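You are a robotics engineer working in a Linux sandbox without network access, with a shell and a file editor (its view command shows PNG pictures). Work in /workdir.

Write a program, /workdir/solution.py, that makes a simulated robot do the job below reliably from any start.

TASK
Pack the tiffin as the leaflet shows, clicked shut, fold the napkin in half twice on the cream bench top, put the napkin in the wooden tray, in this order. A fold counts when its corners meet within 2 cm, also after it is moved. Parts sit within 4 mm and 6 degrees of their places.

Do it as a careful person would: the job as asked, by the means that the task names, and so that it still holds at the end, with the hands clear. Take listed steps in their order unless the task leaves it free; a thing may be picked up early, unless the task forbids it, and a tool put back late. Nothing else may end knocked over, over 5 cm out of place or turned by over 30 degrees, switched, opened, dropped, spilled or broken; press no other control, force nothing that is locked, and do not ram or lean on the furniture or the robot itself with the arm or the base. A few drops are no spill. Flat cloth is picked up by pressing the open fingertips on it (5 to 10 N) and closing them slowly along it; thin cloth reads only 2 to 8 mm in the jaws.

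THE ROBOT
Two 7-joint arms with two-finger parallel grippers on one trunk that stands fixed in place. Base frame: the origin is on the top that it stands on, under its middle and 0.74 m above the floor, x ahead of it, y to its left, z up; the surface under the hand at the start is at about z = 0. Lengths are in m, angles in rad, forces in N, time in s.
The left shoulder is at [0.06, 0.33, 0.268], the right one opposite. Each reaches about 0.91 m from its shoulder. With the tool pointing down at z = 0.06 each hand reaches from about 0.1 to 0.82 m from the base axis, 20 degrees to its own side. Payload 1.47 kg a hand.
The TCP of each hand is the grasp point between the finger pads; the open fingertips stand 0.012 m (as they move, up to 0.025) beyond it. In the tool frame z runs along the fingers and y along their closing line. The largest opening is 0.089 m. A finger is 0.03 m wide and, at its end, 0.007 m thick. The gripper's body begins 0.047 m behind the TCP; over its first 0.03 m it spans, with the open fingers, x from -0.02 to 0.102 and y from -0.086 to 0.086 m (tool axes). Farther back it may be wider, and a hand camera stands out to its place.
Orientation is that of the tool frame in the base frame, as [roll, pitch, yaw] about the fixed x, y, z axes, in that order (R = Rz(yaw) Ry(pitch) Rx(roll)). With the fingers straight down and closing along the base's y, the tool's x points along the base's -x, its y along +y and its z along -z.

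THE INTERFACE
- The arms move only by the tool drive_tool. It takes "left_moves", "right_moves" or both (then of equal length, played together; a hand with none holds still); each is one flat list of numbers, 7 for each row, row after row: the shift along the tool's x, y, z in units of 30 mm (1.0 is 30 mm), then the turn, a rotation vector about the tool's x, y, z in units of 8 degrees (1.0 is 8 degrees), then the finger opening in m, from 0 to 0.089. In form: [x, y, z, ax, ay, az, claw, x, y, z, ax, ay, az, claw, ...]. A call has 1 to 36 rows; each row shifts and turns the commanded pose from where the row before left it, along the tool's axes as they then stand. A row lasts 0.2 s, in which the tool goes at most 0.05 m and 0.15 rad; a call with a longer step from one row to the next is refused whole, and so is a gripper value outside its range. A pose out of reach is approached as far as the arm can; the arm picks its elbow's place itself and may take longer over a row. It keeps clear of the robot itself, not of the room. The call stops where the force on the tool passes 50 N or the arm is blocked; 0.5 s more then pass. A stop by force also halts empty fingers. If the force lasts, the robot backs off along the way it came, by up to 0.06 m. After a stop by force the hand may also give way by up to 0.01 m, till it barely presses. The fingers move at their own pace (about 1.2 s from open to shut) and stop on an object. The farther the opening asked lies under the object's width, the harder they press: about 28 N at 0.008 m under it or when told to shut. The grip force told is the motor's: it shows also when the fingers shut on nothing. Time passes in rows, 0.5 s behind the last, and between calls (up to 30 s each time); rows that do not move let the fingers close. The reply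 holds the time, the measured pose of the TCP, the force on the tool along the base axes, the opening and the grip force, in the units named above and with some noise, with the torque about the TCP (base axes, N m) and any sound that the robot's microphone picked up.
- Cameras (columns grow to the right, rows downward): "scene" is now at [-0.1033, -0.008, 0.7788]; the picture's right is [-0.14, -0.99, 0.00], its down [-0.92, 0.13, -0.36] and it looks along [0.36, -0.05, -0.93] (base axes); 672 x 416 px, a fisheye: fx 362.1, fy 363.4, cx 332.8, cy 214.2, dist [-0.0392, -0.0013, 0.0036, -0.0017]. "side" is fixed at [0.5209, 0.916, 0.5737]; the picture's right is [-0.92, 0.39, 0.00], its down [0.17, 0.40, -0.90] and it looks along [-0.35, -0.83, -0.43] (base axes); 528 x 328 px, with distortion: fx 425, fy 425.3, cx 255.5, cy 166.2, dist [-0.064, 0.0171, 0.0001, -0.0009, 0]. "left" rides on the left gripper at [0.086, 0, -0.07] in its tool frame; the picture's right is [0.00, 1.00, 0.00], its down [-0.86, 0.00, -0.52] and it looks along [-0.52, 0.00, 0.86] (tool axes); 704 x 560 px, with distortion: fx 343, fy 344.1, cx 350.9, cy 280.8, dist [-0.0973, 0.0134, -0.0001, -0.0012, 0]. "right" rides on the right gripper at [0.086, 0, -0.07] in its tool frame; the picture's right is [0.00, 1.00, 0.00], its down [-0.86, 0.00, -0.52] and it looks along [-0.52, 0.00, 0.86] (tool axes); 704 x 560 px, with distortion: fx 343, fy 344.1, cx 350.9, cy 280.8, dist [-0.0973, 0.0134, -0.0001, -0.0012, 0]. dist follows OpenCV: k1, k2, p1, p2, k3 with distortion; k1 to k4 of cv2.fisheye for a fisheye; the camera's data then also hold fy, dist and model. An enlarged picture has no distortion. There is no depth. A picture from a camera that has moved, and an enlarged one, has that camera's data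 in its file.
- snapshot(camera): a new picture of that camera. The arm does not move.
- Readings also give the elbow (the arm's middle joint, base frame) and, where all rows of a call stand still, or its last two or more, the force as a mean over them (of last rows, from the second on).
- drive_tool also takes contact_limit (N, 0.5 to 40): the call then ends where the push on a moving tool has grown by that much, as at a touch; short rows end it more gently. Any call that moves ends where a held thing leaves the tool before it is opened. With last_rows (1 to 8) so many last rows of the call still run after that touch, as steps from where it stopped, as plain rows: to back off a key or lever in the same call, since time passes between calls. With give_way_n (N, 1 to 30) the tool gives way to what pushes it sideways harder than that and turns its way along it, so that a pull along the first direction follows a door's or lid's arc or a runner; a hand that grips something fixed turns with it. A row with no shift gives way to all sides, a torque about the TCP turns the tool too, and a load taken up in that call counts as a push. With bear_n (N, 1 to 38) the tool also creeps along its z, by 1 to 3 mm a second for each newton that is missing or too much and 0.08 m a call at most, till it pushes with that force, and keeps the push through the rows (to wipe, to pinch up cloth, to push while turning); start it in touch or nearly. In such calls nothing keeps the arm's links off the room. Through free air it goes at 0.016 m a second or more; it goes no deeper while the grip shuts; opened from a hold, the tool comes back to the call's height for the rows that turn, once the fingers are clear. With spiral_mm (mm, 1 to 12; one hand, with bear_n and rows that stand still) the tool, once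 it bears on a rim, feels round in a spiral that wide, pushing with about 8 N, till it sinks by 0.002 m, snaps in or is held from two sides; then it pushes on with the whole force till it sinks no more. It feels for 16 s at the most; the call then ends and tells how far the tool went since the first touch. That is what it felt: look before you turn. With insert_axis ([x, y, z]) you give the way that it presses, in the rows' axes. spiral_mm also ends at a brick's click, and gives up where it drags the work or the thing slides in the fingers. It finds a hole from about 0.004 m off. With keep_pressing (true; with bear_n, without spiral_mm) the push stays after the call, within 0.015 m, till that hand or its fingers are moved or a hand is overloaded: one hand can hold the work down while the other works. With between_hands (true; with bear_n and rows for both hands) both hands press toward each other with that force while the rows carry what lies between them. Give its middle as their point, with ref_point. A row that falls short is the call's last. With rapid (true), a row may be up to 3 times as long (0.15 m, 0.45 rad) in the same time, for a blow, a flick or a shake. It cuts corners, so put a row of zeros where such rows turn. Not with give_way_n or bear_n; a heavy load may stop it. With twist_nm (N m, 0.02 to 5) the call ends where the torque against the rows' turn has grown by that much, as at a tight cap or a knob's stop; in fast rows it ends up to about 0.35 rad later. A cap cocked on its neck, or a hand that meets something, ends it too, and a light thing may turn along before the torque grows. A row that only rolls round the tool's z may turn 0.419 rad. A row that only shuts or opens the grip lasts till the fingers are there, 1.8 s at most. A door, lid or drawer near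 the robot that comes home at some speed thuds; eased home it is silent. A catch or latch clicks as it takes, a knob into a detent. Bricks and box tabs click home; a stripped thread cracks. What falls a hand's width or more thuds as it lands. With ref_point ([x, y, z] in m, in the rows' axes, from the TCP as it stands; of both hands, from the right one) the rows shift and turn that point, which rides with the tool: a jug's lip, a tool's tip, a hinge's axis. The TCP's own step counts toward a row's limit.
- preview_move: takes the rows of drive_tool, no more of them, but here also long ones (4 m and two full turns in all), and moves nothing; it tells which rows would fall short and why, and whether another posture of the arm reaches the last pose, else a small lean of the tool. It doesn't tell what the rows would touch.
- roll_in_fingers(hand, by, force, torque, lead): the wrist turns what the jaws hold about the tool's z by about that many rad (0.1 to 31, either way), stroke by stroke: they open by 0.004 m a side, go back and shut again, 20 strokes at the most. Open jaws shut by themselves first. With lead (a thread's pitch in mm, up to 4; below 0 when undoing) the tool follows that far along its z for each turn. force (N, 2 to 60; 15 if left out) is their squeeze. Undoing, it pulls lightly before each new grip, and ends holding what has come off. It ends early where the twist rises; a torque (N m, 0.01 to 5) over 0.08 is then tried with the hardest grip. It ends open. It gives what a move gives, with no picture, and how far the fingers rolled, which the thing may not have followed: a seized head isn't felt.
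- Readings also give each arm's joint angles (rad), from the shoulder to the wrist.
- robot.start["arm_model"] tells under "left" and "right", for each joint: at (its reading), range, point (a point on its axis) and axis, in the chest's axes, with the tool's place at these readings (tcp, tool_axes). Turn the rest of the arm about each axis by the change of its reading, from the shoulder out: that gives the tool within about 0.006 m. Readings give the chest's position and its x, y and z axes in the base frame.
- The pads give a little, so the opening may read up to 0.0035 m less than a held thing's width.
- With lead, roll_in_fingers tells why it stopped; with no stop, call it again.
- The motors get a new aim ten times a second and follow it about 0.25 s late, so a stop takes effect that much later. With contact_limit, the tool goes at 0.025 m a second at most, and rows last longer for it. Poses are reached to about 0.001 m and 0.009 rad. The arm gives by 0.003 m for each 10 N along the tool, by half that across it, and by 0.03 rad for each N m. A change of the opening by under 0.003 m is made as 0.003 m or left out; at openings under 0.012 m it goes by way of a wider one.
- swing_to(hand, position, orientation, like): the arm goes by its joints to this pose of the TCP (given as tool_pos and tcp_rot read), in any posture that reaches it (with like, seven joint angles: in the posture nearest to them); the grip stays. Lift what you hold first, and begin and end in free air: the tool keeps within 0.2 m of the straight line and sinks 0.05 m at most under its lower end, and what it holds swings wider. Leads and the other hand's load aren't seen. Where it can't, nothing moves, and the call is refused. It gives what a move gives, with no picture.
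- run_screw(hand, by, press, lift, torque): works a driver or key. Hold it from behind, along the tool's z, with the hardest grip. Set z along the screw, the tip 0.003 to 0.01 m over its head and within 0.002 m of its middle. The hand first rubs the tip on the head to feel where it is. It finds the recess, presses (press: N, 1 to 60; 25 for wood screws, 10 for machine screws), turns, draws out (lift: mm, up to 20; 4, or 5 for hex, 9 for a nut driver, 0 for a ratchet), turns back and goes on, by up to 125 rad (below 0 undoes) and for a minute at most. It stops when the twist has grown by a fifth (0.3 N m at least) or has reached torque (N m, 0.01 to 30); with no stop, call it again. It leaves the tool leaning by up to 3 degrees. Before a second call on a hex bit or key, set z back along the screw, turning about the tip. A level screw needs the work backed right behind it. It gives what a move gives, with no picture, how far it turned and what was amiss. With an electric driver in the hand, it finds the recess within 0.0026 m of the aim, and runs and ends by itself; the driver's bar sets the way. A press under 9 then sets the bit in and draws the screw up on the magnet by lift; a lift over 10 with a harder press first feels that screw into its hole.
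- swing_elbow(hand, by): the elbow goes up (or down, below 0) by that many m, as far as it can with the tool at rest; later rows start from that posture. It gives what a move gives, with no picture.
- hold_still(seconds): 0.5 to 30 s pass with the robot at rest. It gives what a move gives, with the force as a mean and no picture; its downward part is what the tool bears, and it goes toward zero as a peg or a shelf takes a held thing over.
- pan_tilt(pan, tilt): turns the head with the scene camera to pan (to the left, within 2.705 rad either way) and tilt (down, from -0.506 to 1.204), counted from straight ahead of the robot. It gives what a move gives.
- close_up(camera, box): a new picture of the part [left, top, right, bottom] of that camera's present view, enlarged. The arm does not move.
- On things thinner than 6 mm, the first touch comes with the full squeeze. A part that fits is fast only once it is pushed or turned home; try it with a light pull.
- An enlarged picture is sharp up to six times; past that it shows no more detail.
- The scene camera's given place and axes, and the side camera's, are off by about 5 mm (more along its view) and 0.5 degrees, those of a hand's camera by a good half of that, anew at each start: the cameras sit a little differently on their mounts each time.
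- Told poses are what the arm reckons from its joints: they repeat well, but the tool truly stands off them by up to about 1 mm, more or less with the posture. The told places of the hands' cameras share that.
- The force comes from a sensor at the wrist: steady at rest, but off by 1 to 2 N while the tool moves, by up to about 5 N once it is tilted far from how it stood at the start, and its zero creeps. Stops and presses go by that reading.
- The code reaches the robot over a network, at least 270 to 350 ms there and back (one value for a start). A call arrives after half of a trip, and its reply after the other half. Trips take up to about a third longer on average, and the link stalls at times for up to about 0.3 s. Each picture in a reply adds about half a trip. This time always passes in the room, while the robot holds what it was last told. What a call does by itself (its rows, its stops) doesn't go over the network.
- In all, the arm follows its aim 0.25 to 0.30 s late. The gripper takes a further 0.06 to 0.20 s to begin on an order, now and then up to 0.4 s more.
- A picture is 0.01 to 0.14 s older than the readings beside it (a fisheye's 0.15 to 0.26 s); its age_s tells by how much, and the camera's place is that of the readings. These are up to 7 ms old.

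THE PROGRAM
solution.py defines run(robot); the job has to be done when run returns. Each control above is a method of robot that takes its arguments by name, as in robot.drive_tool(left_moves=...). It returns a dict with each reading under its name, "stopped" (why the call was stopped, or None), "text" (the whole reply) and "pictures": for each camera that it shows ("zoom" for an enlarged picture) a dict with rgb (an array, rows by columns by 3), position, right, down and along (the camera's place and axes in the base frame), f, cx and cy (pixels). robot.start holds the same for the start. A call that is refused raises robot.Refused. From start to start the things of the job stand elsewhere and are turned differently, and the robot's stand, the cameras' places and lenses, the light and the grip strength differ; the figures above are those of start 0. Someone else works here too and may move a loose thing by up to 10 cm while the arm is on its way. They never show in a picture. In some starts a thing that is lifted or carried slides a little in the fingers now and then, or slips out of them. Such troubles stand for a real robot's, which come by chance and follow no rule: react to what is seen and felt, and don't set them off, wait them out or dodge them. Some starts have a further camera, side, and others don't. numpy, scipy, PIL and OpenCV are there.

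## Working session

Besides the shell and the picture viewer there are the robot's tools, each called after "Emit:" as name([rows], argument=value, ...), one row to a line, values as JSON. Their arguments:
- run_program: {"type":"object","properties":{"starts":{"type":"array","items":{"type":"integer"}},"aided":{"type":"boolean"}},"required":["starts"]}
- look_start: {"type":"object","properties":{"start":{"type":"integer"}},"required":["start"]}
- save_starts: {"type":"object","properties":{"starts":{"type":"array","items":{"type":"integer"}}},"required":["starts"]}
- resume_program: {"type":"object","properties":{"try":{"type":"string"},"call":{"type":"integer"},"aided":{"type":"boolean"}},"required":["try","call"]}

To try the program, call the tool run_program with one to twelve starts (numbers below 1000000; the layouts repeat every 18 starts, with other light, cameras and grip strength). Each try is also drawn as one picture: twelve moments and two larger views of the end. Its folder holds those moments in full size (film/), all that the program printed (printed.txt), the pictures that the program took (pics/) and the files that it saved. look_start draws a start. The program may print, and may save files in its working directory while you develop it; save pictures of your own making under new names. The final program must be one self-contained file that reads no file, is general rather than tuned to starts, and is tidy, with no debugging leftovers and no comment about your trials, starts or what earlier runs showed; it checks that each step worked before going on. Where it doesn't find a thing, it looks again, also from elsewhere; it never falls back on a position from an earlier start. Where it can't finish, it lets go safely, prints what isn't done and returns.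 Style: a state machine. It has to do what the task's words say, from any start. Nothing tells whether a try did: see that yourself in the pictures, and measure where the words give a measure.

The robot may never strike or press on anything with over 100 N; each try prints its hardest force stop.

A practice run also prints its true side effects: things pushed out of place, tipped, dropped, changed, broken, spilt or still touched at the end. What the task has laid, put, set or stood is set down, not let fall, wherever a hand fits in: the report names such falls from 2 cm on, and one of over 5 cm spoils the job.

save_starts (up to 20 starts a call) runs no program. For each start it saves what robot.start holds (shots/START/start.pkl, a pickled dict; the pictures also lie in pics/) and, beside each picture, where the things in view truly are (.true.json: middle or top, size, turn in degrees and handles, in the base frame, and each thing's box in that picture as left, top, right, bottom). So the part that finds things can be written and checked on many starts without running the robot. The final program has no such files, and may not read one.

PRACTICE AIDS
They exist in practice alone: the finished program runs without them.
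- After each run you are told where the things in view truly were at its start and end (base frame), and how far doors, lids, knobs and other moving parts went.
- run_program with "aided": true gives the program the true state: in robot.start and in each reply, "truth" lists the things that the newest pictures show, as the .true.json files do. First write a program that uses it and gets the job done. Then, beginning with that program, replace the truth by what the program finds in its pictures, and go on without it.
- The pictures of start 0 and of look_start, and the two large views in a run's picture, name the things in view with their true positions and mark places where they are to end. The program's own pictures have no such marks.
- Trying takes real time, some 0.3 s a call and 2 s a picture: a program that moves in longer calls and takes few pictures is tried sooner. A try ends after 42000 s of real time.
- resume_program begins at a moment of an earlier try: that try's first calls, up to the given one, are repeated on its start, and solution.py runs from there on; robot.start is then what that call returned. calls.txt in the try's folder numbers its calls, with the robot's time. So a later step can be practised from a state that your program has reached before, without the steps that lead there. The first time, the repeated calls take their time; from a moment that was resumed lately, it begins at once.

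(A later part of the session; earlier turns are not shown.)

```bash
cd /workdir; wc -l src/*.py; cat src/50_scout.py
```

```text
   147 src/10_base.py
   289 src/20_see.py
    70 src/25_shapes.py
   485 src/30_move.py
    60 src/35_eyes.py
   102 src/40_find.py
   247 src/42_things.py
   148 src/45_gingham.py
   253 src/50_scout.py
   497 src/55_pack.py
   502 src/60_napkin.py
   156 src/70_job.py
  2956 total


# ------------------------------------------------- keeping track of things

class Scout:
    """Finds the things, remembers where they are and tells the room about them."""

    def __init__(self, mover, eyes):
        self.mover, self.eyes, self.room = mover, eyes, mover.room
        self.carrier = None
        self.places, self.seated = {}, {}

    def record(self, part, frame):
        self.places[part.name], self.room.tubes[part.name] = frame, part.tubes(frame)

    def forget(self, part):
        self.places.pop(part.name, None)
        self.room.tubes.pop(part.name, None)

    def record_carrier(self, frame):
        own = [(0.008 * Z, 0.058), (SALT_RING + 0.012 * Z, 0.023), (SLOT + SLOT_TOP * Z, 0.012)]
        own += [(post + POST_TOP * Z, POST_RADIUS) for post in POSTS]
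        self.carrier, self.room.tubes['carrier'] = frame, [tube(apply(frame, top), radius) for top, radius in own]
        for name, seat in self.seated.items():
            self.room.tubes['carrier'] += NAMED[name].tubes(frame @ seat)

    def stack(self):
        return max((part.seat[2] + part.height for part in PARTS[:3] if part.name in self.seated), default=0.0)

    def outline(self, eye):
        """The carrier's outline as it is packed by now."""
        shown = [NAMED[name] for name in ('salt lid', 'handle') if name in self.seated]
        return np.vstack([carrier_shape(eye, self.stack(), HANDLE not in shown)]
                         + [part.shape(eye - part.seat) + [*part.seat, 0, 0, 0, 0] for part in shown])

    def survey(self, attempt):
        """Finds the board, the tray, the leaflet and the carrier; each attempt looks from elsewhere."""
        mover, room, aside = self.mover, self.room, 0.06 * attempt * (-1) ** attempt
        if not attempt:
            mover.drive({arm: [raised(arm.aim, 0.1)] for arm in mover.arms})
        mover.rest(mover.right)
        mover.travel(mover.left, shift(abs(aside) * (Z * 0.3 - X)) @ REST['left'])
        mover.call('pan_tilt', pan=2 * aside, tilt=1.1)
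        views = [self.eyes.look(camera) for camera in ('scene', 'left', 'right')]
        found = {'board': find_slab(views, board_shape, 'board', BOARD_HALF, BOARD_TOP),
                 'tray': find_slab(views, tray_shape, 'wood', (TRAY_HALF, TRAY_HALF), TRAY_TOP),
                 'leaflet': find_leaflet(views)}
        self.note('survey', [round(float(merit), 2) for _, merit in found.values()])
        for name, (sighting, merit) in found.items():
            if merit < 0.2:
                raise Setback(f'the {name} is not to be seen')
            fit(views[1:], [sighting], 0.005)
            setattr(room, name, sighting.pose)
        room.front = apply(room.leaflet, LEAFLET_LENGTH * np.sin(LEAFLET_LEAN) * X)[0] + 0.02
        room.right = min(-0.44, room.tray[1, 3] - 0.18)
        self.seek_carrier(views, (0.1, room.tray[1, 3]), (room.leaflet[0, 3], room.board[1, 3]))

    def refit(self, name, shape, views):
        """Sets the place of the board, the tray or the leaflet right. Tells whether the pictures show it."""
        sighting, merit = best_fit(views, [Sighting(shape, getattr(self.room, name))], 0.018, step=0.002)
        self.note('refit', name, mm(place_of(sighting.pose - getattr(self.room, name))), round(float(merit), 2))
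        if merit > 0.4:
            setattr(self.room, name, sighting.pose)
        return merit > 0.4

    def seek_carrier(self, views, low, high):
        sighting, merit = find_carrier(views, self.room, self.outline, self.stack(), low, high)
        self.note('carrier', round(float(merit), 2))
        if merit < (0.2 if len(views) > 1 else 0.3):
            raise Setback('the carrier is not to be seen')
        self.record_carrier(sighting.pose)

    def find_tray(self, arm):
        """Measures the tray anew, and looks for it all around if it has been moved."""
        view = self.eyes.look_at(arm, place_of(self.room.tray), 0.25, 0.4)
        if not self.refit('tray', tray_shape, [view]):
            sighting, merit = find_slab([view], tray_shape, 'wood', (TRAY_HALF, TRAY_HALF), TRAY_TOP)
            if merit < 0.2:
                raise Setback('the tray is not to be seen')
            self.room.tray = sighting.pose

    def covered(self, cloth):
        """The points of the carrier's footprint that lie under the cloth."""
        points = apply(self.carrier, FOOTPRINT)
        return points[cloth.query(points[:, :2])[0] < 0.003]

    def sight_carrier(self):
        return Sighting(self.outline, self.carrier, STANDING)

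    def find_carrier_again(self, arm):
        """Looks for the carrier far around its last place, and then closely."""
        middle = place_of(self.carrier)
        for reach, distance in ((0.17, 0.4), (0.03, 0.3)):
            view = self.eyes.look_at(arm, middle + 0.04 * Z, reach + 0.09, distance, yaw=yaw_of(arm.pose) + 0.7)
            self.seek_carrier([view], middle - reach - 0.07, middle + reach + 0.07)
            middle = place_of(self.carrier)

    def calibrate(self, arm, yaws):
        """Learns how the hand's camera sits on its mount, from pictures of the carrier from several sides."""
        views = [self.eyes.look_at(arm, place_of(self.carrier) + 0.05 * Z, 0.11, distance, lean * DEG, yaw * DEG)
                 for yaw, distance, lean in zip(yaws, (0.26, 0.33, 0.26), (25, 8, 25))]
        alone = [best_fit([view], self.sight_carrier().fan(6), 0.016)[0] for view in views]
        effects = np.vstack([np.c_[np.eye(2), -view.carrier[:2, :2]] for view in views])
        rough = np.linalg.lstsq(effects, np.ravel([one.pose[:2, 3] for one in alone]), rcond=0.05)[0]
        turns = [yaw_of(inverse(self.carrier) @ one.pose) for one in alone]
        sighting, mount = alone[1], self.eyes.mounts[arm.name] + [*rough[2:], 0, 0, 0, 0]
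        sighting.pose = upright((*rough[:2], self.carrier[2, 3]), yaw_of(self.carrier) + np.median(turns))
        for reach in (0.006, 0.004, 0.0025):
            mount = fit(views, [sighting], reach, mount)
        self.note('mount', mm(rough[2:]), mm(mount), [round(float(sighting.score([view])), 2) for view in views])
        if min(sighting.score([view]) for view in views) < 0.4:
            raise Setback('the pictures of the carrier do not agree')
        self.eyes.mounts[arm.name] = mount
        self.record_carrier(sighting.pose)

    def match(self, part, views, frames, reach, spread=None, expected=True):
        """The part's pose near one of these, if the pictures show it there. Glare may hide its colour."""
        def colours(guess):
            return colour_share(views, guess.pose, part.patches)

        guesses = [Sighting(part.shape, frame, spread or (part.spread if frame[2, 2] > 0.999 else part.tilted),
                            held=part is SPOON) for frame in frames]
        sighting, merit = best_fit(views, guesses, reach, colours, max(0.001, reach / 8))
        self.last = sighting and (round(float(merit - colours(sighting)), 2), round(float(colours(sighting)), 2))
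        if not sighting:
            return None
        coloured, outlined = colours(sighting), merit - colours(sighting)
        shown = outlined > 0.42 and coloured > (0.15 if expected else 0.55) or expected and outlined > 0.8
        return sighting.pose if shown else None

    def search(self, parts, first=None, turned=0.0):
        """Looks for these loose parts from ever more places, around the given point first."""
        arm, views = self.mover.left, []
        board, carrier = place_of(self.room.board), place_of(self.carrier)
        first = board - 0.05 * X if first is None else first
        stations = [(first, -70), (first, 20), (first, 90), (carrier, 60),
                    (carrier, -60), (board * [0.5, 1, 1], 0), (carrier * [0.5, 1, 1], 0), (board + 0.12 * Y, -120)]
        for i, (point, yaw) in enumerate(stations):
            self.eyes.aim(arm, point, 0.4, 18 * DEG, yaw * DEG + turned)
            views.append(self.eyes.look(arm.name))
            if i == 2:
                self.refit('board', board_shape, views)
            low, high = np.maximum(point - 0.33, BENCH[0]), np.minimum(point + 0.33, BENCH[1])
            for part in parts if i >= 2 else ():
                if part.name not in self.places:
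                    frames = [frame for frame in part.guesses(views[-3:], self.room, low, high)
                              if self.room.free_top(place_of(frame), ['board', 'tray']) > 0.004]
                    frame = self.match(part, views[-3:], frames, 0.01, expected=False)
                    self.note('find', part, frame, self.last)
                    if frame is not None:
                        self.record(part, frame)
            if all(part.name in self.places for part in parts):
                return
        raise Setback(f'the {next(part.name for part in parts if part.name not in self.places)} is not to be seen')

    def find_spoon(self):
        """Looks for the spoon in the holder, which stands in one of two corners of the board."""
        for aside, side in product((130, 60, 200), (0, np.pi)):
            holder = self.room.board @ turn(Z, side) @ shift(HOLDER)
            frames = [holder @ turn(Z, yaw) for yaw in (0, np.pi)]
            self.room.tubes['spoon'] = SPOON.tubes(holder)
            view = self.eyes.look_at(self.mover.left, apply(holder, 0.06 * Z), 0.07, 0.25, 35 * DEG,
                                     yaw_of(holder) + aside * DEG)
            frame = self.match(SPOON, [view], frames, 0.014)
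            self.note('find', SPOON, frame, self.last)
            if frame is not None:
                self.room.tubes['holder'] = [tube(apply(frame, 0.032 * Z), 0.015)]
                return self.record(SPOON, frame)
        raise Setback('the spoon is not to be seen')

    def hunt(self, part, first):
        """Looks for a lost part that may lie anyhow, from afar and then closely; around the given point first."""
        board, carrier = place_of(self.room.board), place_of(self.carrier)
        for point in first, board, carrier, board * [0.4, 1, 1], carrier * [0.4, 1, 1], board + 0.2 * Y:
            for reach, count, enough, *manner in (0.2, 8, 0.4, 0.4, 18 * DEG), (0.02, 2, 0.58, 0.25, 35 * DEG):
                views = [self.eyes.look_at(self.mover.left, point, reach + 0.07, *manner, yaw) for yaw in ROUND[5::7]]
                sighting, merit = find_tumbled(views, part, self.room, point - reach, point + reach, count)
                self.note('find', part, sighting.pose, round(float(merit), 2), round(np.arccos(min(sighting.pose[2, 2], 1)) / DEG))
                if merit < enough:
                    break
                point = apply(sighting.pose, part.middle)
            else:
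                return self.record(part, part.settled(sighting.pose, views, self.room))
        raise Setback(f'the {part.name} is not to be seen')

    def picture_of(self, arm, part, frame):
        balls = moved_balls(frame, part.balls)
        middle = balls[:, :3].mean(0)
        return self.eyes.close_up(arm.name, middle, (norm(balls[:, :3] - middle) + balls[:, 3]).max() + 0.02)

    def confirm(self, arm, part):
        """Makes sure that the part still stands where it was seen, and measures it anew."""
        old = self.places[part.name]
        frame = self.match(part, [self.picture_of(arm, part, old)], [old], 0.008)
        self.note('confirm', part, frame, self.last)
        if frame is None:
            self.forget(part)
            raise Setback(f'the {part.name} is no longer where it was')
        self.record(part, frame)
        return frame

    def check_carrier(self, arm):
        """Measures the carrier anew. Tells whether it still stands about where it did."""
        view = self.eyes.close_up(arm.name, place_of(self.carrier) + 0.06 * Z, 0.115)
        sighting, merit = best_fit([view], self.sight_carrier().fan(4), 0.006)
        self.note('check', sighting.pose, round(float(merit), 2))
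        if merit > 0.35:
            self.record_carrier(sighting.pose)
        return merit > 0.35

    def sight_slot(self, arm):
        """Sets the carrier's place right by a close look at the spoon's slot."""
        view = self.eyes.close_up(arm.name, apply(self.carrier, SLOT + SLOT_TOP * Z), 0.025)
        guess = Sighting(slot_shape, self.carrier, STANDING[:5] + (1e-5,))
        sighting, merit = best_fit([view], [guess], 0.003, step=0.0005)
        self.note('check', sighting.pose, round(float(merit), 2), np.round(1000 * place_of(sighting.pose - self.carrier), 1))
        if merit > 0.45:
            self.record_carrier(sighting.pose)

    def pickle_astray(self, arm):
        """The pickle lid's pose, and the step from there to the middle of the red tin and the carrier."""
        self.check_carrier(arm)
        red, lid = NAMED['red tin'], NAMED['pickle lid']
        home = self.carrier @ shift(red.seat)
        view = self.picture_of(arm, red, home)
        rim, merit = best_fit([view], [Sighting(red.shape, home, STANDING)], 0.008, step=0.001)
        frame = self.match(lid, [view], [self.carrier @ shift(lid.seat)], 0.008)
        self.note('confirm', red, rim.pose, round(float(merit), 2)); self.note('confirm', lid, frame, self.last)
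        if frame is None:
            raise Setback('the pickle pot is not to be seen in the red tin')
        return frame, place_of(blend(home, rim.pose, 0.7 * (merit > 0.42)) - frame) * [1, 1, 0]

    def check_seat(self, arm, part, seat, felt, expected=True):
        """Tells whether the part is seen in this seat, and was felt to go home. If it is only near, that is noted."""
        self.forget(part)
        if part is SPOON:
            self.eyes.aim(arm, apply(self.carrier, SLOT + 0.06 * Z), 0.27, 35 * DEG, yaw_of(self.carrier))
        if not self.check_carrier(arm):
            self.find_carrier_again(arm)
        home, spread = self.carrier @ seat, STANDING if part is HANDLE else part.loose
        frame = self.match(part, [self.picture_of(arm, part, home)], [home], 0.008, spread, expected)
        self.note('seat', part, frame, self.last, None if frame is None else (mm(place_of(inverse(home) @ frame)), round(np.arccos(min(frame[2, 2], 1)) / DEG)))
        if frame is None:
            return False
        allowed = {'handle': 0.006, 'pickle pot': 0.007, 'pickle lid': 0.005}.get(part.name, 0.004)
        if not felt or apart(frame, self.carrier @ shift(part.seat)) > allowed or frame[2, 2] < np.cos(6 * DEG):
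            self.seated.pop(part.base if part.is_lid and not felt else None, None)
            self.record_carrier(self.carrier)
            self.record(part, frame)
            return False
        self.seated[part.name] = seat if part is HANDLE else inverse(self.carrier) @ frame
        self.record_carrier(self.carrier)
        return True
```

```bash
cd /workdir; cat src/55_pack.py
```

```text
# ------------------------------------------------------ packing the tiffin

SPOON_LEAN = 9 * DEG
RELEASE = 0.005    # how much the fingers open to let go; there is little room for them inside a tin


def withdrawn(frame):
    """Straight up from this tool pose, or back along the fingers where they lie flatter."""
    return np.where(frame[..., 2:3, 2:3] < -0.9, raised(frame, 0.05), backed(frame, 0.05))


def downward(arm):
    """Straight down, in the tool's axes."""
    return (-arm.aim[2, :3]).tolist()


@dataclass
class Errand:
    """A part to be brought to one of some poses: straight to a place beside that pose, or else carried level."""
    part: object
    hold: Hold
    goals: np.ndarray
    beside: np.ndarray = None
    height: float = None    # at which it is carried, if not over everything

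    @property
    def level(self):
        return self.beside is None


class Packer:
    """Picks the parts up and seats them."""

    def __init__(self, mover, eyes, scout):
        self.mover, self.eyes, self.scout, self.room = mover, eyes, scout, mover.room
        self.held = self.origin = self.vacated = None
        self.tried, self.clicked, self.picks = {}, set(), []

    def overhead(self, frames, height=None):
        """The poses raised to this height, or else till they clear everything on the bench."""
        height = height or max(some[2] for tubes in self.room.tubes.values() for some in tubes) + 0.025
        return raised(frames, height - frames[..., 2, 3])

    def lifted(self, errand, place):
        return self.overhead(place, errand.height) if errand.level else raised(place, 0.05)

    def approach(self, errand, goals):
        """The part's last poses on the way to the goals."""
        if errand.level:
            return [self.overhead(goals, errand.height), goals]
        above = raised(goals, errand.beside[2])
        return [above @ shift(errand.beside[:2]), above, goals]

    def plan(self, errand, **wishes):
        """The arm, the grasp and the posture to begin in, rather not as before; None if there is no way."""
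        hold, place, ignore = errand.hold, self.scout.places[errand.part.name], [errand.part.name]
        picks, puts = place @ hold.grasps, errand.goals[:, None] @ hold.grasps
        opened = moved_balls(place @ shift(hold.entry) @ hold.grasps, hand_balls(hold.width + hold.slack))
        released = moved_balls(puts, hand_balls(hold.width + RELEASE))
        gaps = [self.room.gap(hands, ignore) * self.room.off_ground(hands) for hands in (opened, released)]
        merits = hold.merits + sum(np.where(gap > 0, np.minimum(gap, 0.012), -np.inf) for gap in gaps)
        merits = merits - 0.05 * (abs(picks[:, 2, 1]) + abs(puts[..., 2, 1]))
        merits = merits - 0.002 * abs(wrap(yaw_of(puts) - yaw_of(picks))) - 0.0005 * abs(yaw_of(picks))
        for pick in self.picks:
            merits -= 0.02 * np.exp(-apart(pick, picks) / 0.03 - norm(spin_of(inverse(pick) @ picks)))
        ranked = np.argsort(-merits, axis=None)[:np.isfinite(merits).sum()]
        for first in range(0, min(len(ranked), 1500), 300):
            goal, grasp = np.divmod(ranked[first:first + 300], len(picks))
            carried = [self.lifted(errand, place), *self.approach(errand, errand.goals[goal])]
            way = [backed(picks[grasp], 0.08), picks[grasp], *(frames @ hold.grasps[grasp] for frames in carried),
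                   withdrawn(puts[goal, grasp])]
            choice = self.mover.choose(way, hold.width + RELEASE, merits[goal, grasp], ignore, **wishes)
            if choice:
                return choice[0], hold.grasps[grasp[choice[1]]], choice[2]
        return None

    def take(self, errand, plan=None):
        """Picks the part up in a way that suits the errand. Gives the arm."""
        plan = plan or self.plan(errand)
        if not plan:
            errand.hold.slack = 0.007
            plan = self.plan(errand)
        if not plan:
            raise Cramped(f'the hands find no way to move the {errand.part.name}')
        self.mover.rest(self.mover.other(plan[0]))
        self.seize(errand, *plan)
        self.mover.lift(plan[0], 0.01 if errand.level else 0.05, step=0.006)
        return plan[0]

    def seize(self, errand, arm, grasp, posture):
        """Brings the fingers round the part and closes them."""
        mover, scout, part, width = self.mover, self.scout, errand.part, errand.hold.width
        self.picks.append(scout.places[part.name] @ grasp)
        self.note('plan', arm.name, round(yaw_of(scout.places[part.name] @ grasp) / DEG), np.round(posture, 1))
        mover.travel(arm, backed(scout.places[part.name] @ grasp, 0.08), posture)
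        mover.grip(arm, width + errand.hold.slack)
        mover.go(arm, backed(scout.confirm(arm, part) @ grasp, 0.04), step=0.02)
        place = scout.confirm(arm, part)
        entry = place @ shift(errand.hold.entry) @ grasp
        mover.go(arm, backed(entry, 0.04))
        mover.feel(arm, backed(entry, -errand.hold.beyond), 5, 0.002 if errand.hold.beyond else 0.004)
        if apart(arm.pose, entry) > 0.005:
            self.note('met', mm(place_of(inverse(entry) @ arm.pose)), np.round(arm.force, 1), mm(place_of(grasp))); self.eyes.look(arm.name)
            raise Setback(f'the fingers met something on the way to the {part.name}')
        if any(errand.hold.entry):
            mover.go(arm, shift(place_of(place @ grasp - entry)) @ arm.aim, step=0.002)
        mover.grip(arm, max(width - 0.009, 0))
        self.note('grip', arm.width, np.round(1000 * (place_of(arm.pose) - place_of(place @ grasp)), 1), np.round(arm.force, 1))
        if not max(width - 0.004, 0.001) < arm.width < width + 0.003:
            raise Setback(f'the fingers did not get the {part.name}')
        self.grasp(arm, part, place)
        self.origin = part, place
        scout.forget(part)

    def grasp(self, arm, part, frame):
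        self.held = inverse(arm.pose) @ frame
        arm.load = moved_balls(self.held, part.balls)

    def measure_held(self, arm, part):
        """Sees how the part sits in the fingers now."""
        frame = arm.pose @ self.held
        view = self.scout.picture_of(arm, part, frame)
        guesses = [Sighting(part.shape, raised(frame, -slid), part.loose, held=True)
                   for slid in ((0, 0.003, 0.006) if part.nests else (0,))]
        sighting, merit = best_fit([view], guesses, 0.004, lambda guess: -5 * apart(guess.pose, frame), 0.001)
        self.note('held', np.round(1000 * (place_of(sighting.pose) - place_of(frame)), 1), np.round(spin_of(sighting.pose @ inverse(frame)) / DEG, 1), round(float(merit), 2))
        if merit > 0.3:
            self.grasp(arm, part, sighting.pose)

    def skim(self, arm, goal, least=None):
        """Carries the part to the tool's goal, by the way on which the things on the bench let it stay lowest."""
        balls = np.vstack([hand_balls(arm.width), arm.load])
        first, last = np.array([arm.aim, goal]) @ self.held
        least = least or BOARD_TOP + 0.009 + last[2, 3] - (moved_balls(goal, balls) @ [0, 0, 1, -1]).min()
        first, last = self.overhead(np.array([upright(place_of(first), yaw_of(first @ inverse(last))) @ turn_of(last),
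                                              last]), least)
        aside, share = (some[:, None] for some in choices(np.linspace(-0.12, 0.12, 7), (0.1, 0.3, 0.55)))
        vias = shift(aside * unit(np.cross(Z, place_of(last - first)))) @ blend(first, last, share)
        ways = np.array(in_pieces([[first, vias, last]], 0.02, 0.2)[0]) @ inverse(self.held)
        needed = np.zeros(ways.shape[:2])
        for rise in np.arange(0, 0.2, 0.01):
            blocked = needed > rise - 0.005
            needed[blocked] += 0.01 * (self.room.gap(moved_balls(raised(ways[blocked], rise), balls)) < 0.007)
        needed[-1] = goal[2, 3] - ways[-1, :, 2, 3]
        gone = np.cumsum(apart(ways, np.vstack([ways[:1], ways[:-1]])), axis=0)
        heights = (needed - 4 * np.maximum(abs(gone[:, None] - gone) - 0.015, 0)).max(1)
        ways = raised(ways, heights)
        gaps, _ = self.mover.trace(arm, ways[::3], arm.width, posture=arm.joints)
        costs = (np.diff(gone, axis=0) * (0.02 + np.minimum(heights[1:], 0.05))).sum(0)
        best = np.where(gaps > 0, costs, 1 + abs(aside[:, 0])).argmin()
        self.note('skim', mm(least), mm(aside[best]), share[best], mm(gaps[best]), str(mm(heights[:, best] / 10)).replace(' ', ''))
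        self.mover.go(arm, *ways[:, best], step=0.025)

    def carry(self, arm, errand, low=False):
        """Brings the held part over the best goal that the arm can follow down. Gives its number."""
        mover, width = self.mover, arm.width + RELEASE
        way = [frames @ inverse(self.held) for frames in self.approach(errand, errand.goals)]
        start = self.lifted(errand, arm.aim @ self.held) @ inverse(self.held) if errand.level else arm.aim
        laden = errand.level or mover.plan(arm, [start, way[0]], width, posture=arm.joints)[0] > 0
        with arm.unladen():
            gaps = mover.plan(arm, [start] + way, width, posture=arm.joints)[0] * laden
        merits = np.minimum(gaps, 0.012) - 0.002 * abs(wrap(yaw_of(way[0]) - yaw_of(arm.aim)))
        best = best_of(gaps, merits, f'the arm cannot bring the {errand.part.name} there')
        self.note('carry', errand.level, mm(gaps.max()))
        if errand.level:
            self.skim(arm, raised(way[-1][best], 0.025) if low else way[0][best], errand.height)
        else:
            mover.go(arm, way[0][best], step=0.025)
        return best

    def let_go(self, arm):
        self.mover.grip(arm, min(max(arm.width + RELEASE, 0.012), OPEN))
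        arm.load = arm.load[:0]
        self.mover.go(arm, withdrawn(arm.aim), step=0.012)

    def put_back(self, arm):
        """Sets the held part down where it was taken, or else on what lies below it."""
        part, place = self.origin
        way = self.overhead(arm.aim @ self.held), self.overhead(place), raised(place, 0.05)
        try:
            self.mover.go(arm, *(frame @ inverse(self.held) for frame in way), step=0.018)
            self.scout.record(part, place)
        finally:
            self.mover.feel(arm, raised(arm.aim, -(arm.aim @ self.held)[2, 3] - 0.005), 4, 0.005)

    def set_down(self, errand, plan=None):
        """Moves the part to one of the errand's goals on the board. Gives that pose."""
        arm = self.take(errand, plan)
        goal = errand.goals[self.carry(arm, errand, low=True)]
        self.measure_held(arm, errand.part)
        self.mover.go(arm, raised(goal, 0.015) @ inverse(self.held), step=0.015)
        self.mover.feel(arm, raised(goal, -0.004) @ inverse(self.held), 3)
        self.note('down', mm(place_of(arm.pose @ self.held) - place_of(goal)))
        self.let_go(arm)
        return goal

    def on_board(self, yaws):
        x, y, yaw = choices((0.05, 0.1, 0), (-0.05, 0.03), yaws)
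        return self.room.board @ upright(vector(x, y, BOARD_TOP), yaw)

    def stand_handle(self):
        """Lays the handle on the board; from there, sets it down so steeply that it tips onto its bar."""
        errands = [Errand(HANDLE, HANDLE.by_end(), self.on_board(yaws) @ LYING)
                   for yaws in (np.array([90, 60, 120]) * DEG, ROUND)]
        if self.room.on_ground(place_of(self.scout.places['handle']))[2]:
            steep = self.on_board(ROUND[::2]) @ shift(0.004 * Z) @ turn(X, 25 * DEG)
            errands.insert(0, Errand(HANDLE, HANDLE.by_legs(), steep, 0.045 * Z))
        for errand in errands:
            plan = self.plan(errand)
            if plan:
                break
        self.scout.search([HANDLE], place_of(self.set_down(errand, plan)))

    def turn_up(self, part):
        """Gives an overturned part a quarter turn, and sets it down where the board has most room."""
        place, half = self.scout.places[part.name], BOARD_HALF - part.radius
        spots = apply(self.room.board, level_grid(-half, half, BOARD_TOP, 0.015).reshape(-1, 3))
        merits = np.minimum(self.room.free_top(spots, [part.name, 'board']), 0.08) - 0.1 * abs(spots[:, 0] - 0.38)
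        goals = np.vstack(upright(spots[np.argsort(-merits)[:7:3], None], ROUND[::2]))
        inverted, tilts = place[2, 2] < -0.7, np.array([0, 28, -28]) * DEG
        if inverted:
            postures = shift(part.radius * Z) @ turn(Y, np.pi / 2) @ upright(-part.middle, ROUND[::2])
        else:
            postures = raised(turn(Y, tilts), part.radius * abs(np.sin(tilts)))
        errand = Errand(part, part.aslant(inverted), np.vstack(goals[:, None] @ postures), 0.05 * Z)
        self.scout.hunt(part, place_of(self.set_down(errand)))

    def pinch_spoon(self):
        """The right hand picks the lying spoon up; where it does not reach, the left brings the spoon nearer."""
        for _ in range(2):
            place = self.scout.places['spoon']
            errand = Errand(SPOON, SPOON.by_edges(place, [0.01], (0, 15, 30)), place[None], 0.1 * Z)
            plan = self.plan(errand, favour=-1)
            if plan and plan[0] is self.mover.right:
                return self.take(errand, plan)
            lying = SPOON.lying[int(place[2, 0] < 0)]
            yaws = heading(self.vacated - self.mover.right.shoulder) - heading(lying[:3, 2]) + ROUND[8:17]
            goals = upright(self.vacated, yaws) @ shift(-0.06 * lying[:2, 2]) @ lying
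            hold = SPOON.by_edges(place, (0.01, 0.035, 0.06), (0, 15, 30, -15, -30))
            self.scout.record(SPOON, self.set_down(Errand(SPOON, hold, goals)))
        raise Setback('the right hand does not reach the spoon')

    def hand_over(self):
        """Passes the lying spoon from hand to hand, so that the one that is to put it in has it by its flats."""
        mover, errand = self.mover, self.errand(SPOON)
        way = [goal @ errand.hold.grasps for goal in self.approach(errand, errand.goals)]
        gaps, postures = mover.plan(mover.left, way, RELEASE, ['spoon'], NOBODY)
        best = best_of(gaps, gaps + errand.hold.merits, 'the arm cannot bring the spoon there')
        grasp, giver = errand.hold.grasps[best], self.pinch_spoon()
        mover.lift(giver, 0.06, step=0.01)
        self.measure_held(giver, SPOON)
        yaw, pitch, roll = choices(ROUND[3:10], np.array([30, 45, 60]) * DEG, ROUND)
        takes = shift((0.3, 0.05, 0.18)) @ pointing(yaw, pitch) @ turn(Z, roll)
        gives = takes @ inverse(self.held @ grasp)
        with giver.unladen():
            gaps, both = mover.plan_both([[backed(takes, 0.08), takes], [gives, withdrawn(gives)]], 0.02)
        pick = best_of(gaps, gaps, 'the hands find no way to pass the spoon')
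        self.note('pass', mm(gaps[pick]), np.round(np.array([yaw[pick], pitch[pick], roll[pick]]) / DEG))
        mover.travel(giver, gives[pick], both[pick, 1])
        self.scout.record(SPOON, giver.pose @ self.held)
        self.seize(errand, mover.left, grasp, both[pick, 0])
        self.let_go(giver)
        mover.rest(giver)
        mover.travel(mover.left, way[0][best], postures[best])
        return mover.left

    def fetch(self, part):
        """Picks the part up for packing, however it lies. Gives the arm."""
        for _ in range(5):
            if self.scout.places[part.name][2, 2] > 0.75:
                return self.take(self.errand(part))
            if part is SPOON:
                return self.hand_over()
            self.stand_handle() if part is HANDLE else self.turn_up(part)
        raise Setback(f'the {part.name} does not come to stand')

    def seek(self, part, near):
        """Looks for a part that has been moved or has fallen."""
        if part is HANDLE:
            return self.scout.search([part], near)
        with suppress(Setback):
            if part is SPOON and self.origin[0] is not SPOON:
                return self.scout.find_spoon()
        return self.scout.hunt(part, near)

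    def seats(self, part):
        middle = part.seat.copy()
        if part.base in self.scout.seated:
            middle[:2] = self.scout.seated[part.base][:2, 3]
        return upright(middle, part.symmetry)

    def errand(self, part):
        hold = replace(part.hold(), slack=0.008) if part.name in self.tried else part.hold()
        return Errand(part, hold, self.scout.carrier @ self.seats(part), part.beside)

    def line_up(self, arm, part):
        """Brings the held part over its seat, as both are seen now. Gives the seat."""
        mover, scout = self.mover, self.scout
        for _ in range(3):
            errand = self.errand(part)
            seat = self.tried[part.name] = self.seats(part)[self.carry(arm, errand)]
            if errand.level:
                mover.go(arm, arm.aim @ shift(-0.04 * X))
            if scout.check_carrier(arm):
                scout.sight_slot(arm) if part is SPOON else self.measure_held(arm, part)
                way = self.approach(errand, scout.carrier @ seat)[:-1]
                mover.go(arm, *[frame @ inverse(self.held) for frame in way], step=0.015)
                return seat
            mover.lift(arm, 0.1)
            scout.seek_carrier([self.eyes.look(arm.name)], *(place_of(scout.carrier) + side for side in (-0.2, 0.2)))
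        raise Setback('the carrier is not to be seen')

    def sight_base(self, arm, part, goal):
        """The part's goal, set right by a close look at what it goes on."""
        base = NAMED[part.base]
        guess = raised(goal, base.seat[2] - part.seat[2])
        self.mover.go(arm, raised(goal, 0.035 if part.is_lid else 0.06) @ inverse(self.held), step=0.015)
        frame = self.scout.match(base, [self.scout.picture_of(arm, base, guess)], [guess], 0.006)
        self.measure_held(arm, part)
        self.note('confirm', base, frame, self.scout.last, None if frame is None else np.round(1000 * (place_of(frame) - place_of(goal)), 1))
        return goal if frame is None else shift((place_of(frame) - place_of(goal))[:2]) @ goal

    def lower(self, arm, part, goal, searching):
        """Lowers the tool to the goal, and may feel round for the fit on a rim. Tells whether it got there."""
        mover, over = self.mover, 0.014
        off = lambda: np.round(1000 * (place_of(arm.pose) - place_of(goal)), 1)
        if not mover.feel(arm, raised(goal, over), 6, 0.005):
            self.note('hover', off())
            mover.line_up(arm, goal)
            mover.feel(arm, raised(arm.aim, -over - 0.004), 4)
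        self.note('touch', off(), np.round(arm.force, 1), mover.heard)
        if arm.pose[2, 3] > goal[2, 3] + over + 0.005:
            raise Setback(f'the {part.name} met something on its way down')
        for search in ({}, {'spiral_mm': 3}, {'spiral_mm': 6}) if searching else ({},):
            if arm.pose[2, 3] > goal[2, 3] + 0.0025:
                mover.rows({arm: [(arm.aim, arm.opening)] * 5}, bear_n=5, insert_axis=downward(arm), **search)
                self.note('borne', search, off(), np.round(arm.force, 1), mover.heard)
        if arm.pose[2, 3] > goal[2, 3] + (0.004 if searching else 0.0025):
            return False
        if part.is_lid and norm(place_of(arm.pose - goal)[:2]) > 0.0015:
            mover.go(arm, raised(goal, 0.002), step=0.001)
            self.note('centred', off())
        return True

    def thread(self, arm, seat):
        """Slides one corner of the leaning spoon into the slot, and the rest after it."""
        mover, lean = self.mover, np.sign((seat @ inverse(self.held))[:3, 2] @ seat[:3, 1]) * SPOON_LEAN

        def tool(across, along, height, share=1.0):
            offset = vector(across, along * np.sign(lean), height)
            return seat @ shift(offset) @ turn(X, share * lean) @ inverse(self.held)

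        mouth = SLOT_TOP - SPOON.seat[2]
        off = lambda: (np.round(1000 * place_of(inverse(seat) @ arm.pose @ self.held), 1), np.round(arm.force, 1))
        for reach, span in ((0.002, 0.0025), (0.0035, 0.0025), (0.002, 0.006), (0.005, 0.004)):
            mover.go(arm, tool(-reach, span, mouth + 0.013), step=0.01)
            mover.line_up(arm, arm.aim)
            push = max(1.0, float(arm.force[2]) + 3)
            mover.feel(arm, shift(-0.017 * Z) @ arm.aim, 2.5, 0.0015)
            self.note('touch', *off(), round(np.arccos(-arm.pose[2, 2]) / DEG), push)
            start, first = arm.aim, tool(-reach, span, 0)
            sweep = [(-reach, span)] * 7 + [(across, span) for across in np.linspace(-reach, reach + 0.0015, 11)]
            sweep += [(reach + 0.0005, along) for along in np.linspace(span, 0.0005 - span, 8)]
            mover.rows({arm: [(shift(place_of(tool(*point, 0) - first)) @ start, arm.opening) for point in sweep]},
                       bear_n=push, insert_axis=downward(arm))
            self.note('swept', *off())
            tip = place_of(inverse(seat) @ arm.aim @ self.held)
            mover.go(arm, tool(tip[0], 0, tip[2], 0), step=0.002)
            self.note('upright', *off())
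            bottom = shift(-(tip[2] + 0.002) * Z) @ arm.aim
            mover.feel(arm, bottom, 6, 0.003)
            self.note('in', *off())
            if 0.007 < apart(arm.pose, bottom) < mouth - 0.005:
                mover.feel(arm, bottom, 15, 0.002)
                self.note('in', *off())
            if (inverse(seat) @ arm.pose @ self.held)[2, 3] < 0.016:
                return True
            mover.lift(arm, 0.02, step=0.005)
        raise Setback('the spoon does not go into its slot')

    def touch_top(self, arm, lid, frame):
        """Sets the lowest edge of the fingertips on the middle of the lid."""
        self.mover.grip(arm, 0.014)
        edge = shift(np.clip(arm.aim[2, 0] / 10, -0.006, 0.006) * X)
        top = by_tips(shift(apply(frame, lid.height * Z)) @ turn_of(arm.aim) @ edge, 0.014)
        self.mover.go(arm, raised(top, 0.008), step=0.015)
        self.mover.line_up(arm, top)
        self.mover.feel(arm, raised(arm.aim, -0.013), 3)
        self.note('top', np.round(1000 * (place_of(arm.pose) - place_of(top)), 1))

    def clear_off(self, arm):
        """Raises the empty hand, whose fingertips may have borne on something."""
        with suppress(Slipped):
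            self.mover.lift(arm, 0.01, step=0.005)
        self.mover.lift(arm, max(self.overhead(arm.aim)[2, 3] - arm.aim[2, 3], 0.005))

    def centre_pickle(self, arm, lid):
        """Slides the pickle pot, which stands loose, to the middle by the fingertips on its lid."""
        for _ in range(3):
            frame, step = self.scout.pickle_astray(arm)
            self.note('astray', np.round(1000 * step, 1))
            if norm(step) < 0.0016:
                return
            self.touch_top(arm, lid, frame)
            slide = [(shift(share * step) @ arm.aim, arm.opening) for share in (0, 0, 0, 0, 0.25, 0.5, 0.75, 1, 1, 1)]
            self.mover.rows({arm: slide}, bear_n=4, insert_axis=downward(arm))
            self.clear_off(arm)

    def pack(self, part, failures):
        """Takes the part to its seat, and sees that it sits there."""
        mover, scout, clicked = self.mover, self.scout, part.name in self.clicked
        near = min((place_of(arm.pose) for arm in mover.arms), key=lambda point: point[2]) * [1, 1, 0]
        if part.name in self.tried and (part.name not in scout.places or clicked):
            scout.forget(part)
            scout.find_carrier_again(mover.left)
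            if scout.check_seat(mover.left, part, self.tried[part.name], clicked or not part.clicks, clicked):
                return
            if clicked:
                raise Setback(f'the {part.name} clicked, but is not seen in its place')
        if part.name not in scout.places:
            self.seek(part, near)
        arm = self.fetch(part)
        seat = self.line_up(arm, part)
        goal = self.sight_base(arm, part, scout.carrier @ seat) if part.base else scout.carrier @ seat
        if part is SPOON:
            home = self.thread(arm, goal)
        else:
            searching = failures > 1 if part.nests else part.name != 'pickle pot'
            home = self.lower(arm, part, goal @ inverse(self.held), searching)
        if part is HANDLE:
            home = mover.push(arm)
        goal = arm.pose @ self.held
        self.let_go(arm)
        if home and part.is_lid:
            self.touch_top(arm, part, goal)
            home = mover.push(arm)
        if home and part.clicks:
            self.clicked.add(part.name)
        self.clear_off(arm)
        if home and part.name == 'pickle lid':
            self.centre_pickle(arm, part)
        if not scout.check_seat(arm, part, seat, home):
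            raise Setback(f'the {part.name} does not sit in its place')

    def move_carrier(self, cloth, *others):
        """Slides the carrier by a post till it is clear of the cloth, the left shoulder and the other points."""
        mover, start = self.mover, self.scout.carrier
        x, y, yaw = choices(np.arange(0.22, 0.4, 0.01), np.arange(-0.1, 0.1, 0.01), np.arange(-90, 91, 15) * DEG)
        sites = upright(vector(x, start[1, 3] + y), yaw_of(start) + yaw)
        points, passed = apply(sites, FOOTPRINT), apply(blend(start, sites, 0.5), FOOTPRINT)
        room = np.min([self.room.free_top(points, ['carrier']), self.room.free_top(passed, ['carrier']) + 0.006,
                       cloth.query(points[..., :2])[0] - 0.006], axis=(0, 2))
        merits = 5 * np.minimum(room, 0.016) + 20 * np.minimum(room, 0.008) - apart(sites, start) - 0.04 * abs(yaw)
        for point, enough in (mover.left.shoulder, 0.21), *product(others, [0.11]):
            merits += 2 * np.minimum(norm((points - point)[..., :2]).min(1), enough)
        site, post, side = choices(np.argsort(-merits)[:20], (0, 1), np.array([90, -90, 60, -60, 120, -120]) * DEG)
        grasps = by_tips(shift(POSTS[post] + (POST_SHOULDER - 0.016) * Z) @ pointing(side), 2 * POST_RADIUS)
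        way = [raised(start @ grasps, 0.07), start @ grasps, sites[site] @ grasps, raised(sites[site] @ grasps, 0.07)]
        choice = mover.choose(way, 0.04, merits[site] + 0.02 * abs(np.sin(side)), ['carrier'])
        if not choice:
            raise Setback('the hands find no way to move the carrier')
        arm, best, posture = choice
        above, pick, put, _ = (frames[best] for frames in way)
        self.note('draw', arm.name, mm(place_of(sites[site[best]] - start)), round(yaw[site[best]] / DEG), mm(room[site[best]]))
        mover.rest(mover.other(arm))
        mover.travel(arm, above, posture)
        mover.grip(arm, 0.04)
        if not self.scout.check_carrier(arm) or mover.feel(arm, pick, 5, 0.005):
            raise Setback('the carrier is no longer where it was')
        mover.grip(arm, 0)
        self.note('grip', arm.width)
        if arm.width > POST_RADIUS:
            mover.go(arm, raised(pick, 0.002), raised(put, 0.002), put, step=0.008)
            self.scout.record_carrier(sites[site[best]])
        mover.grip(arm, 0.03)
        mover.lift(arm, 0.07)

    def park(self):
        """Carries the tiffin to the board, turned so that a hand can put the spoon in."""
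        scout, start, seat = self.scout, self.scout.carrier, self.scout.seated['handle']
        self.vacated = place_of(start) if self.vacated is None else self.vacated
        x, y, yaw = choices((0.07, 0.02), (0.04, -0.01), ROUND)
        sites = self.room.board @ upright(vector(x, y, BOARD_TOP), yaw)
        turns = [abs(wrap(yaw_of(sites) - yaw)) for yaw in (yaw_of(scout.places['spoon']) + np.pi, yaw_of(start))]
        for site in sites[np.argsort(turns[0] + 0.3 * turns[1] - 15 * (x + y))]:
            scout.record_carrier(site)
            suits = self.plan(self.errand(SPOON), clearance=0.001)
            scout.record_carrier(start)
            scout.record(TIFFIN, start @ seat)
            errand = Errand(TIFFIN, TIFFIN.hold(), site[None] @ seat, height=POST_SHOULDER + 0.02)
            plan = suits and self.plan(errand)
            if plan:
                self.note('site', mm(place_of(site)), round(yaw_of(site) / DEG))
                return scout.record_carrier(self.set_down(errand, plan) @ inverse(seat))
        raise Setback('the hands find no way to move the tiffin')
```

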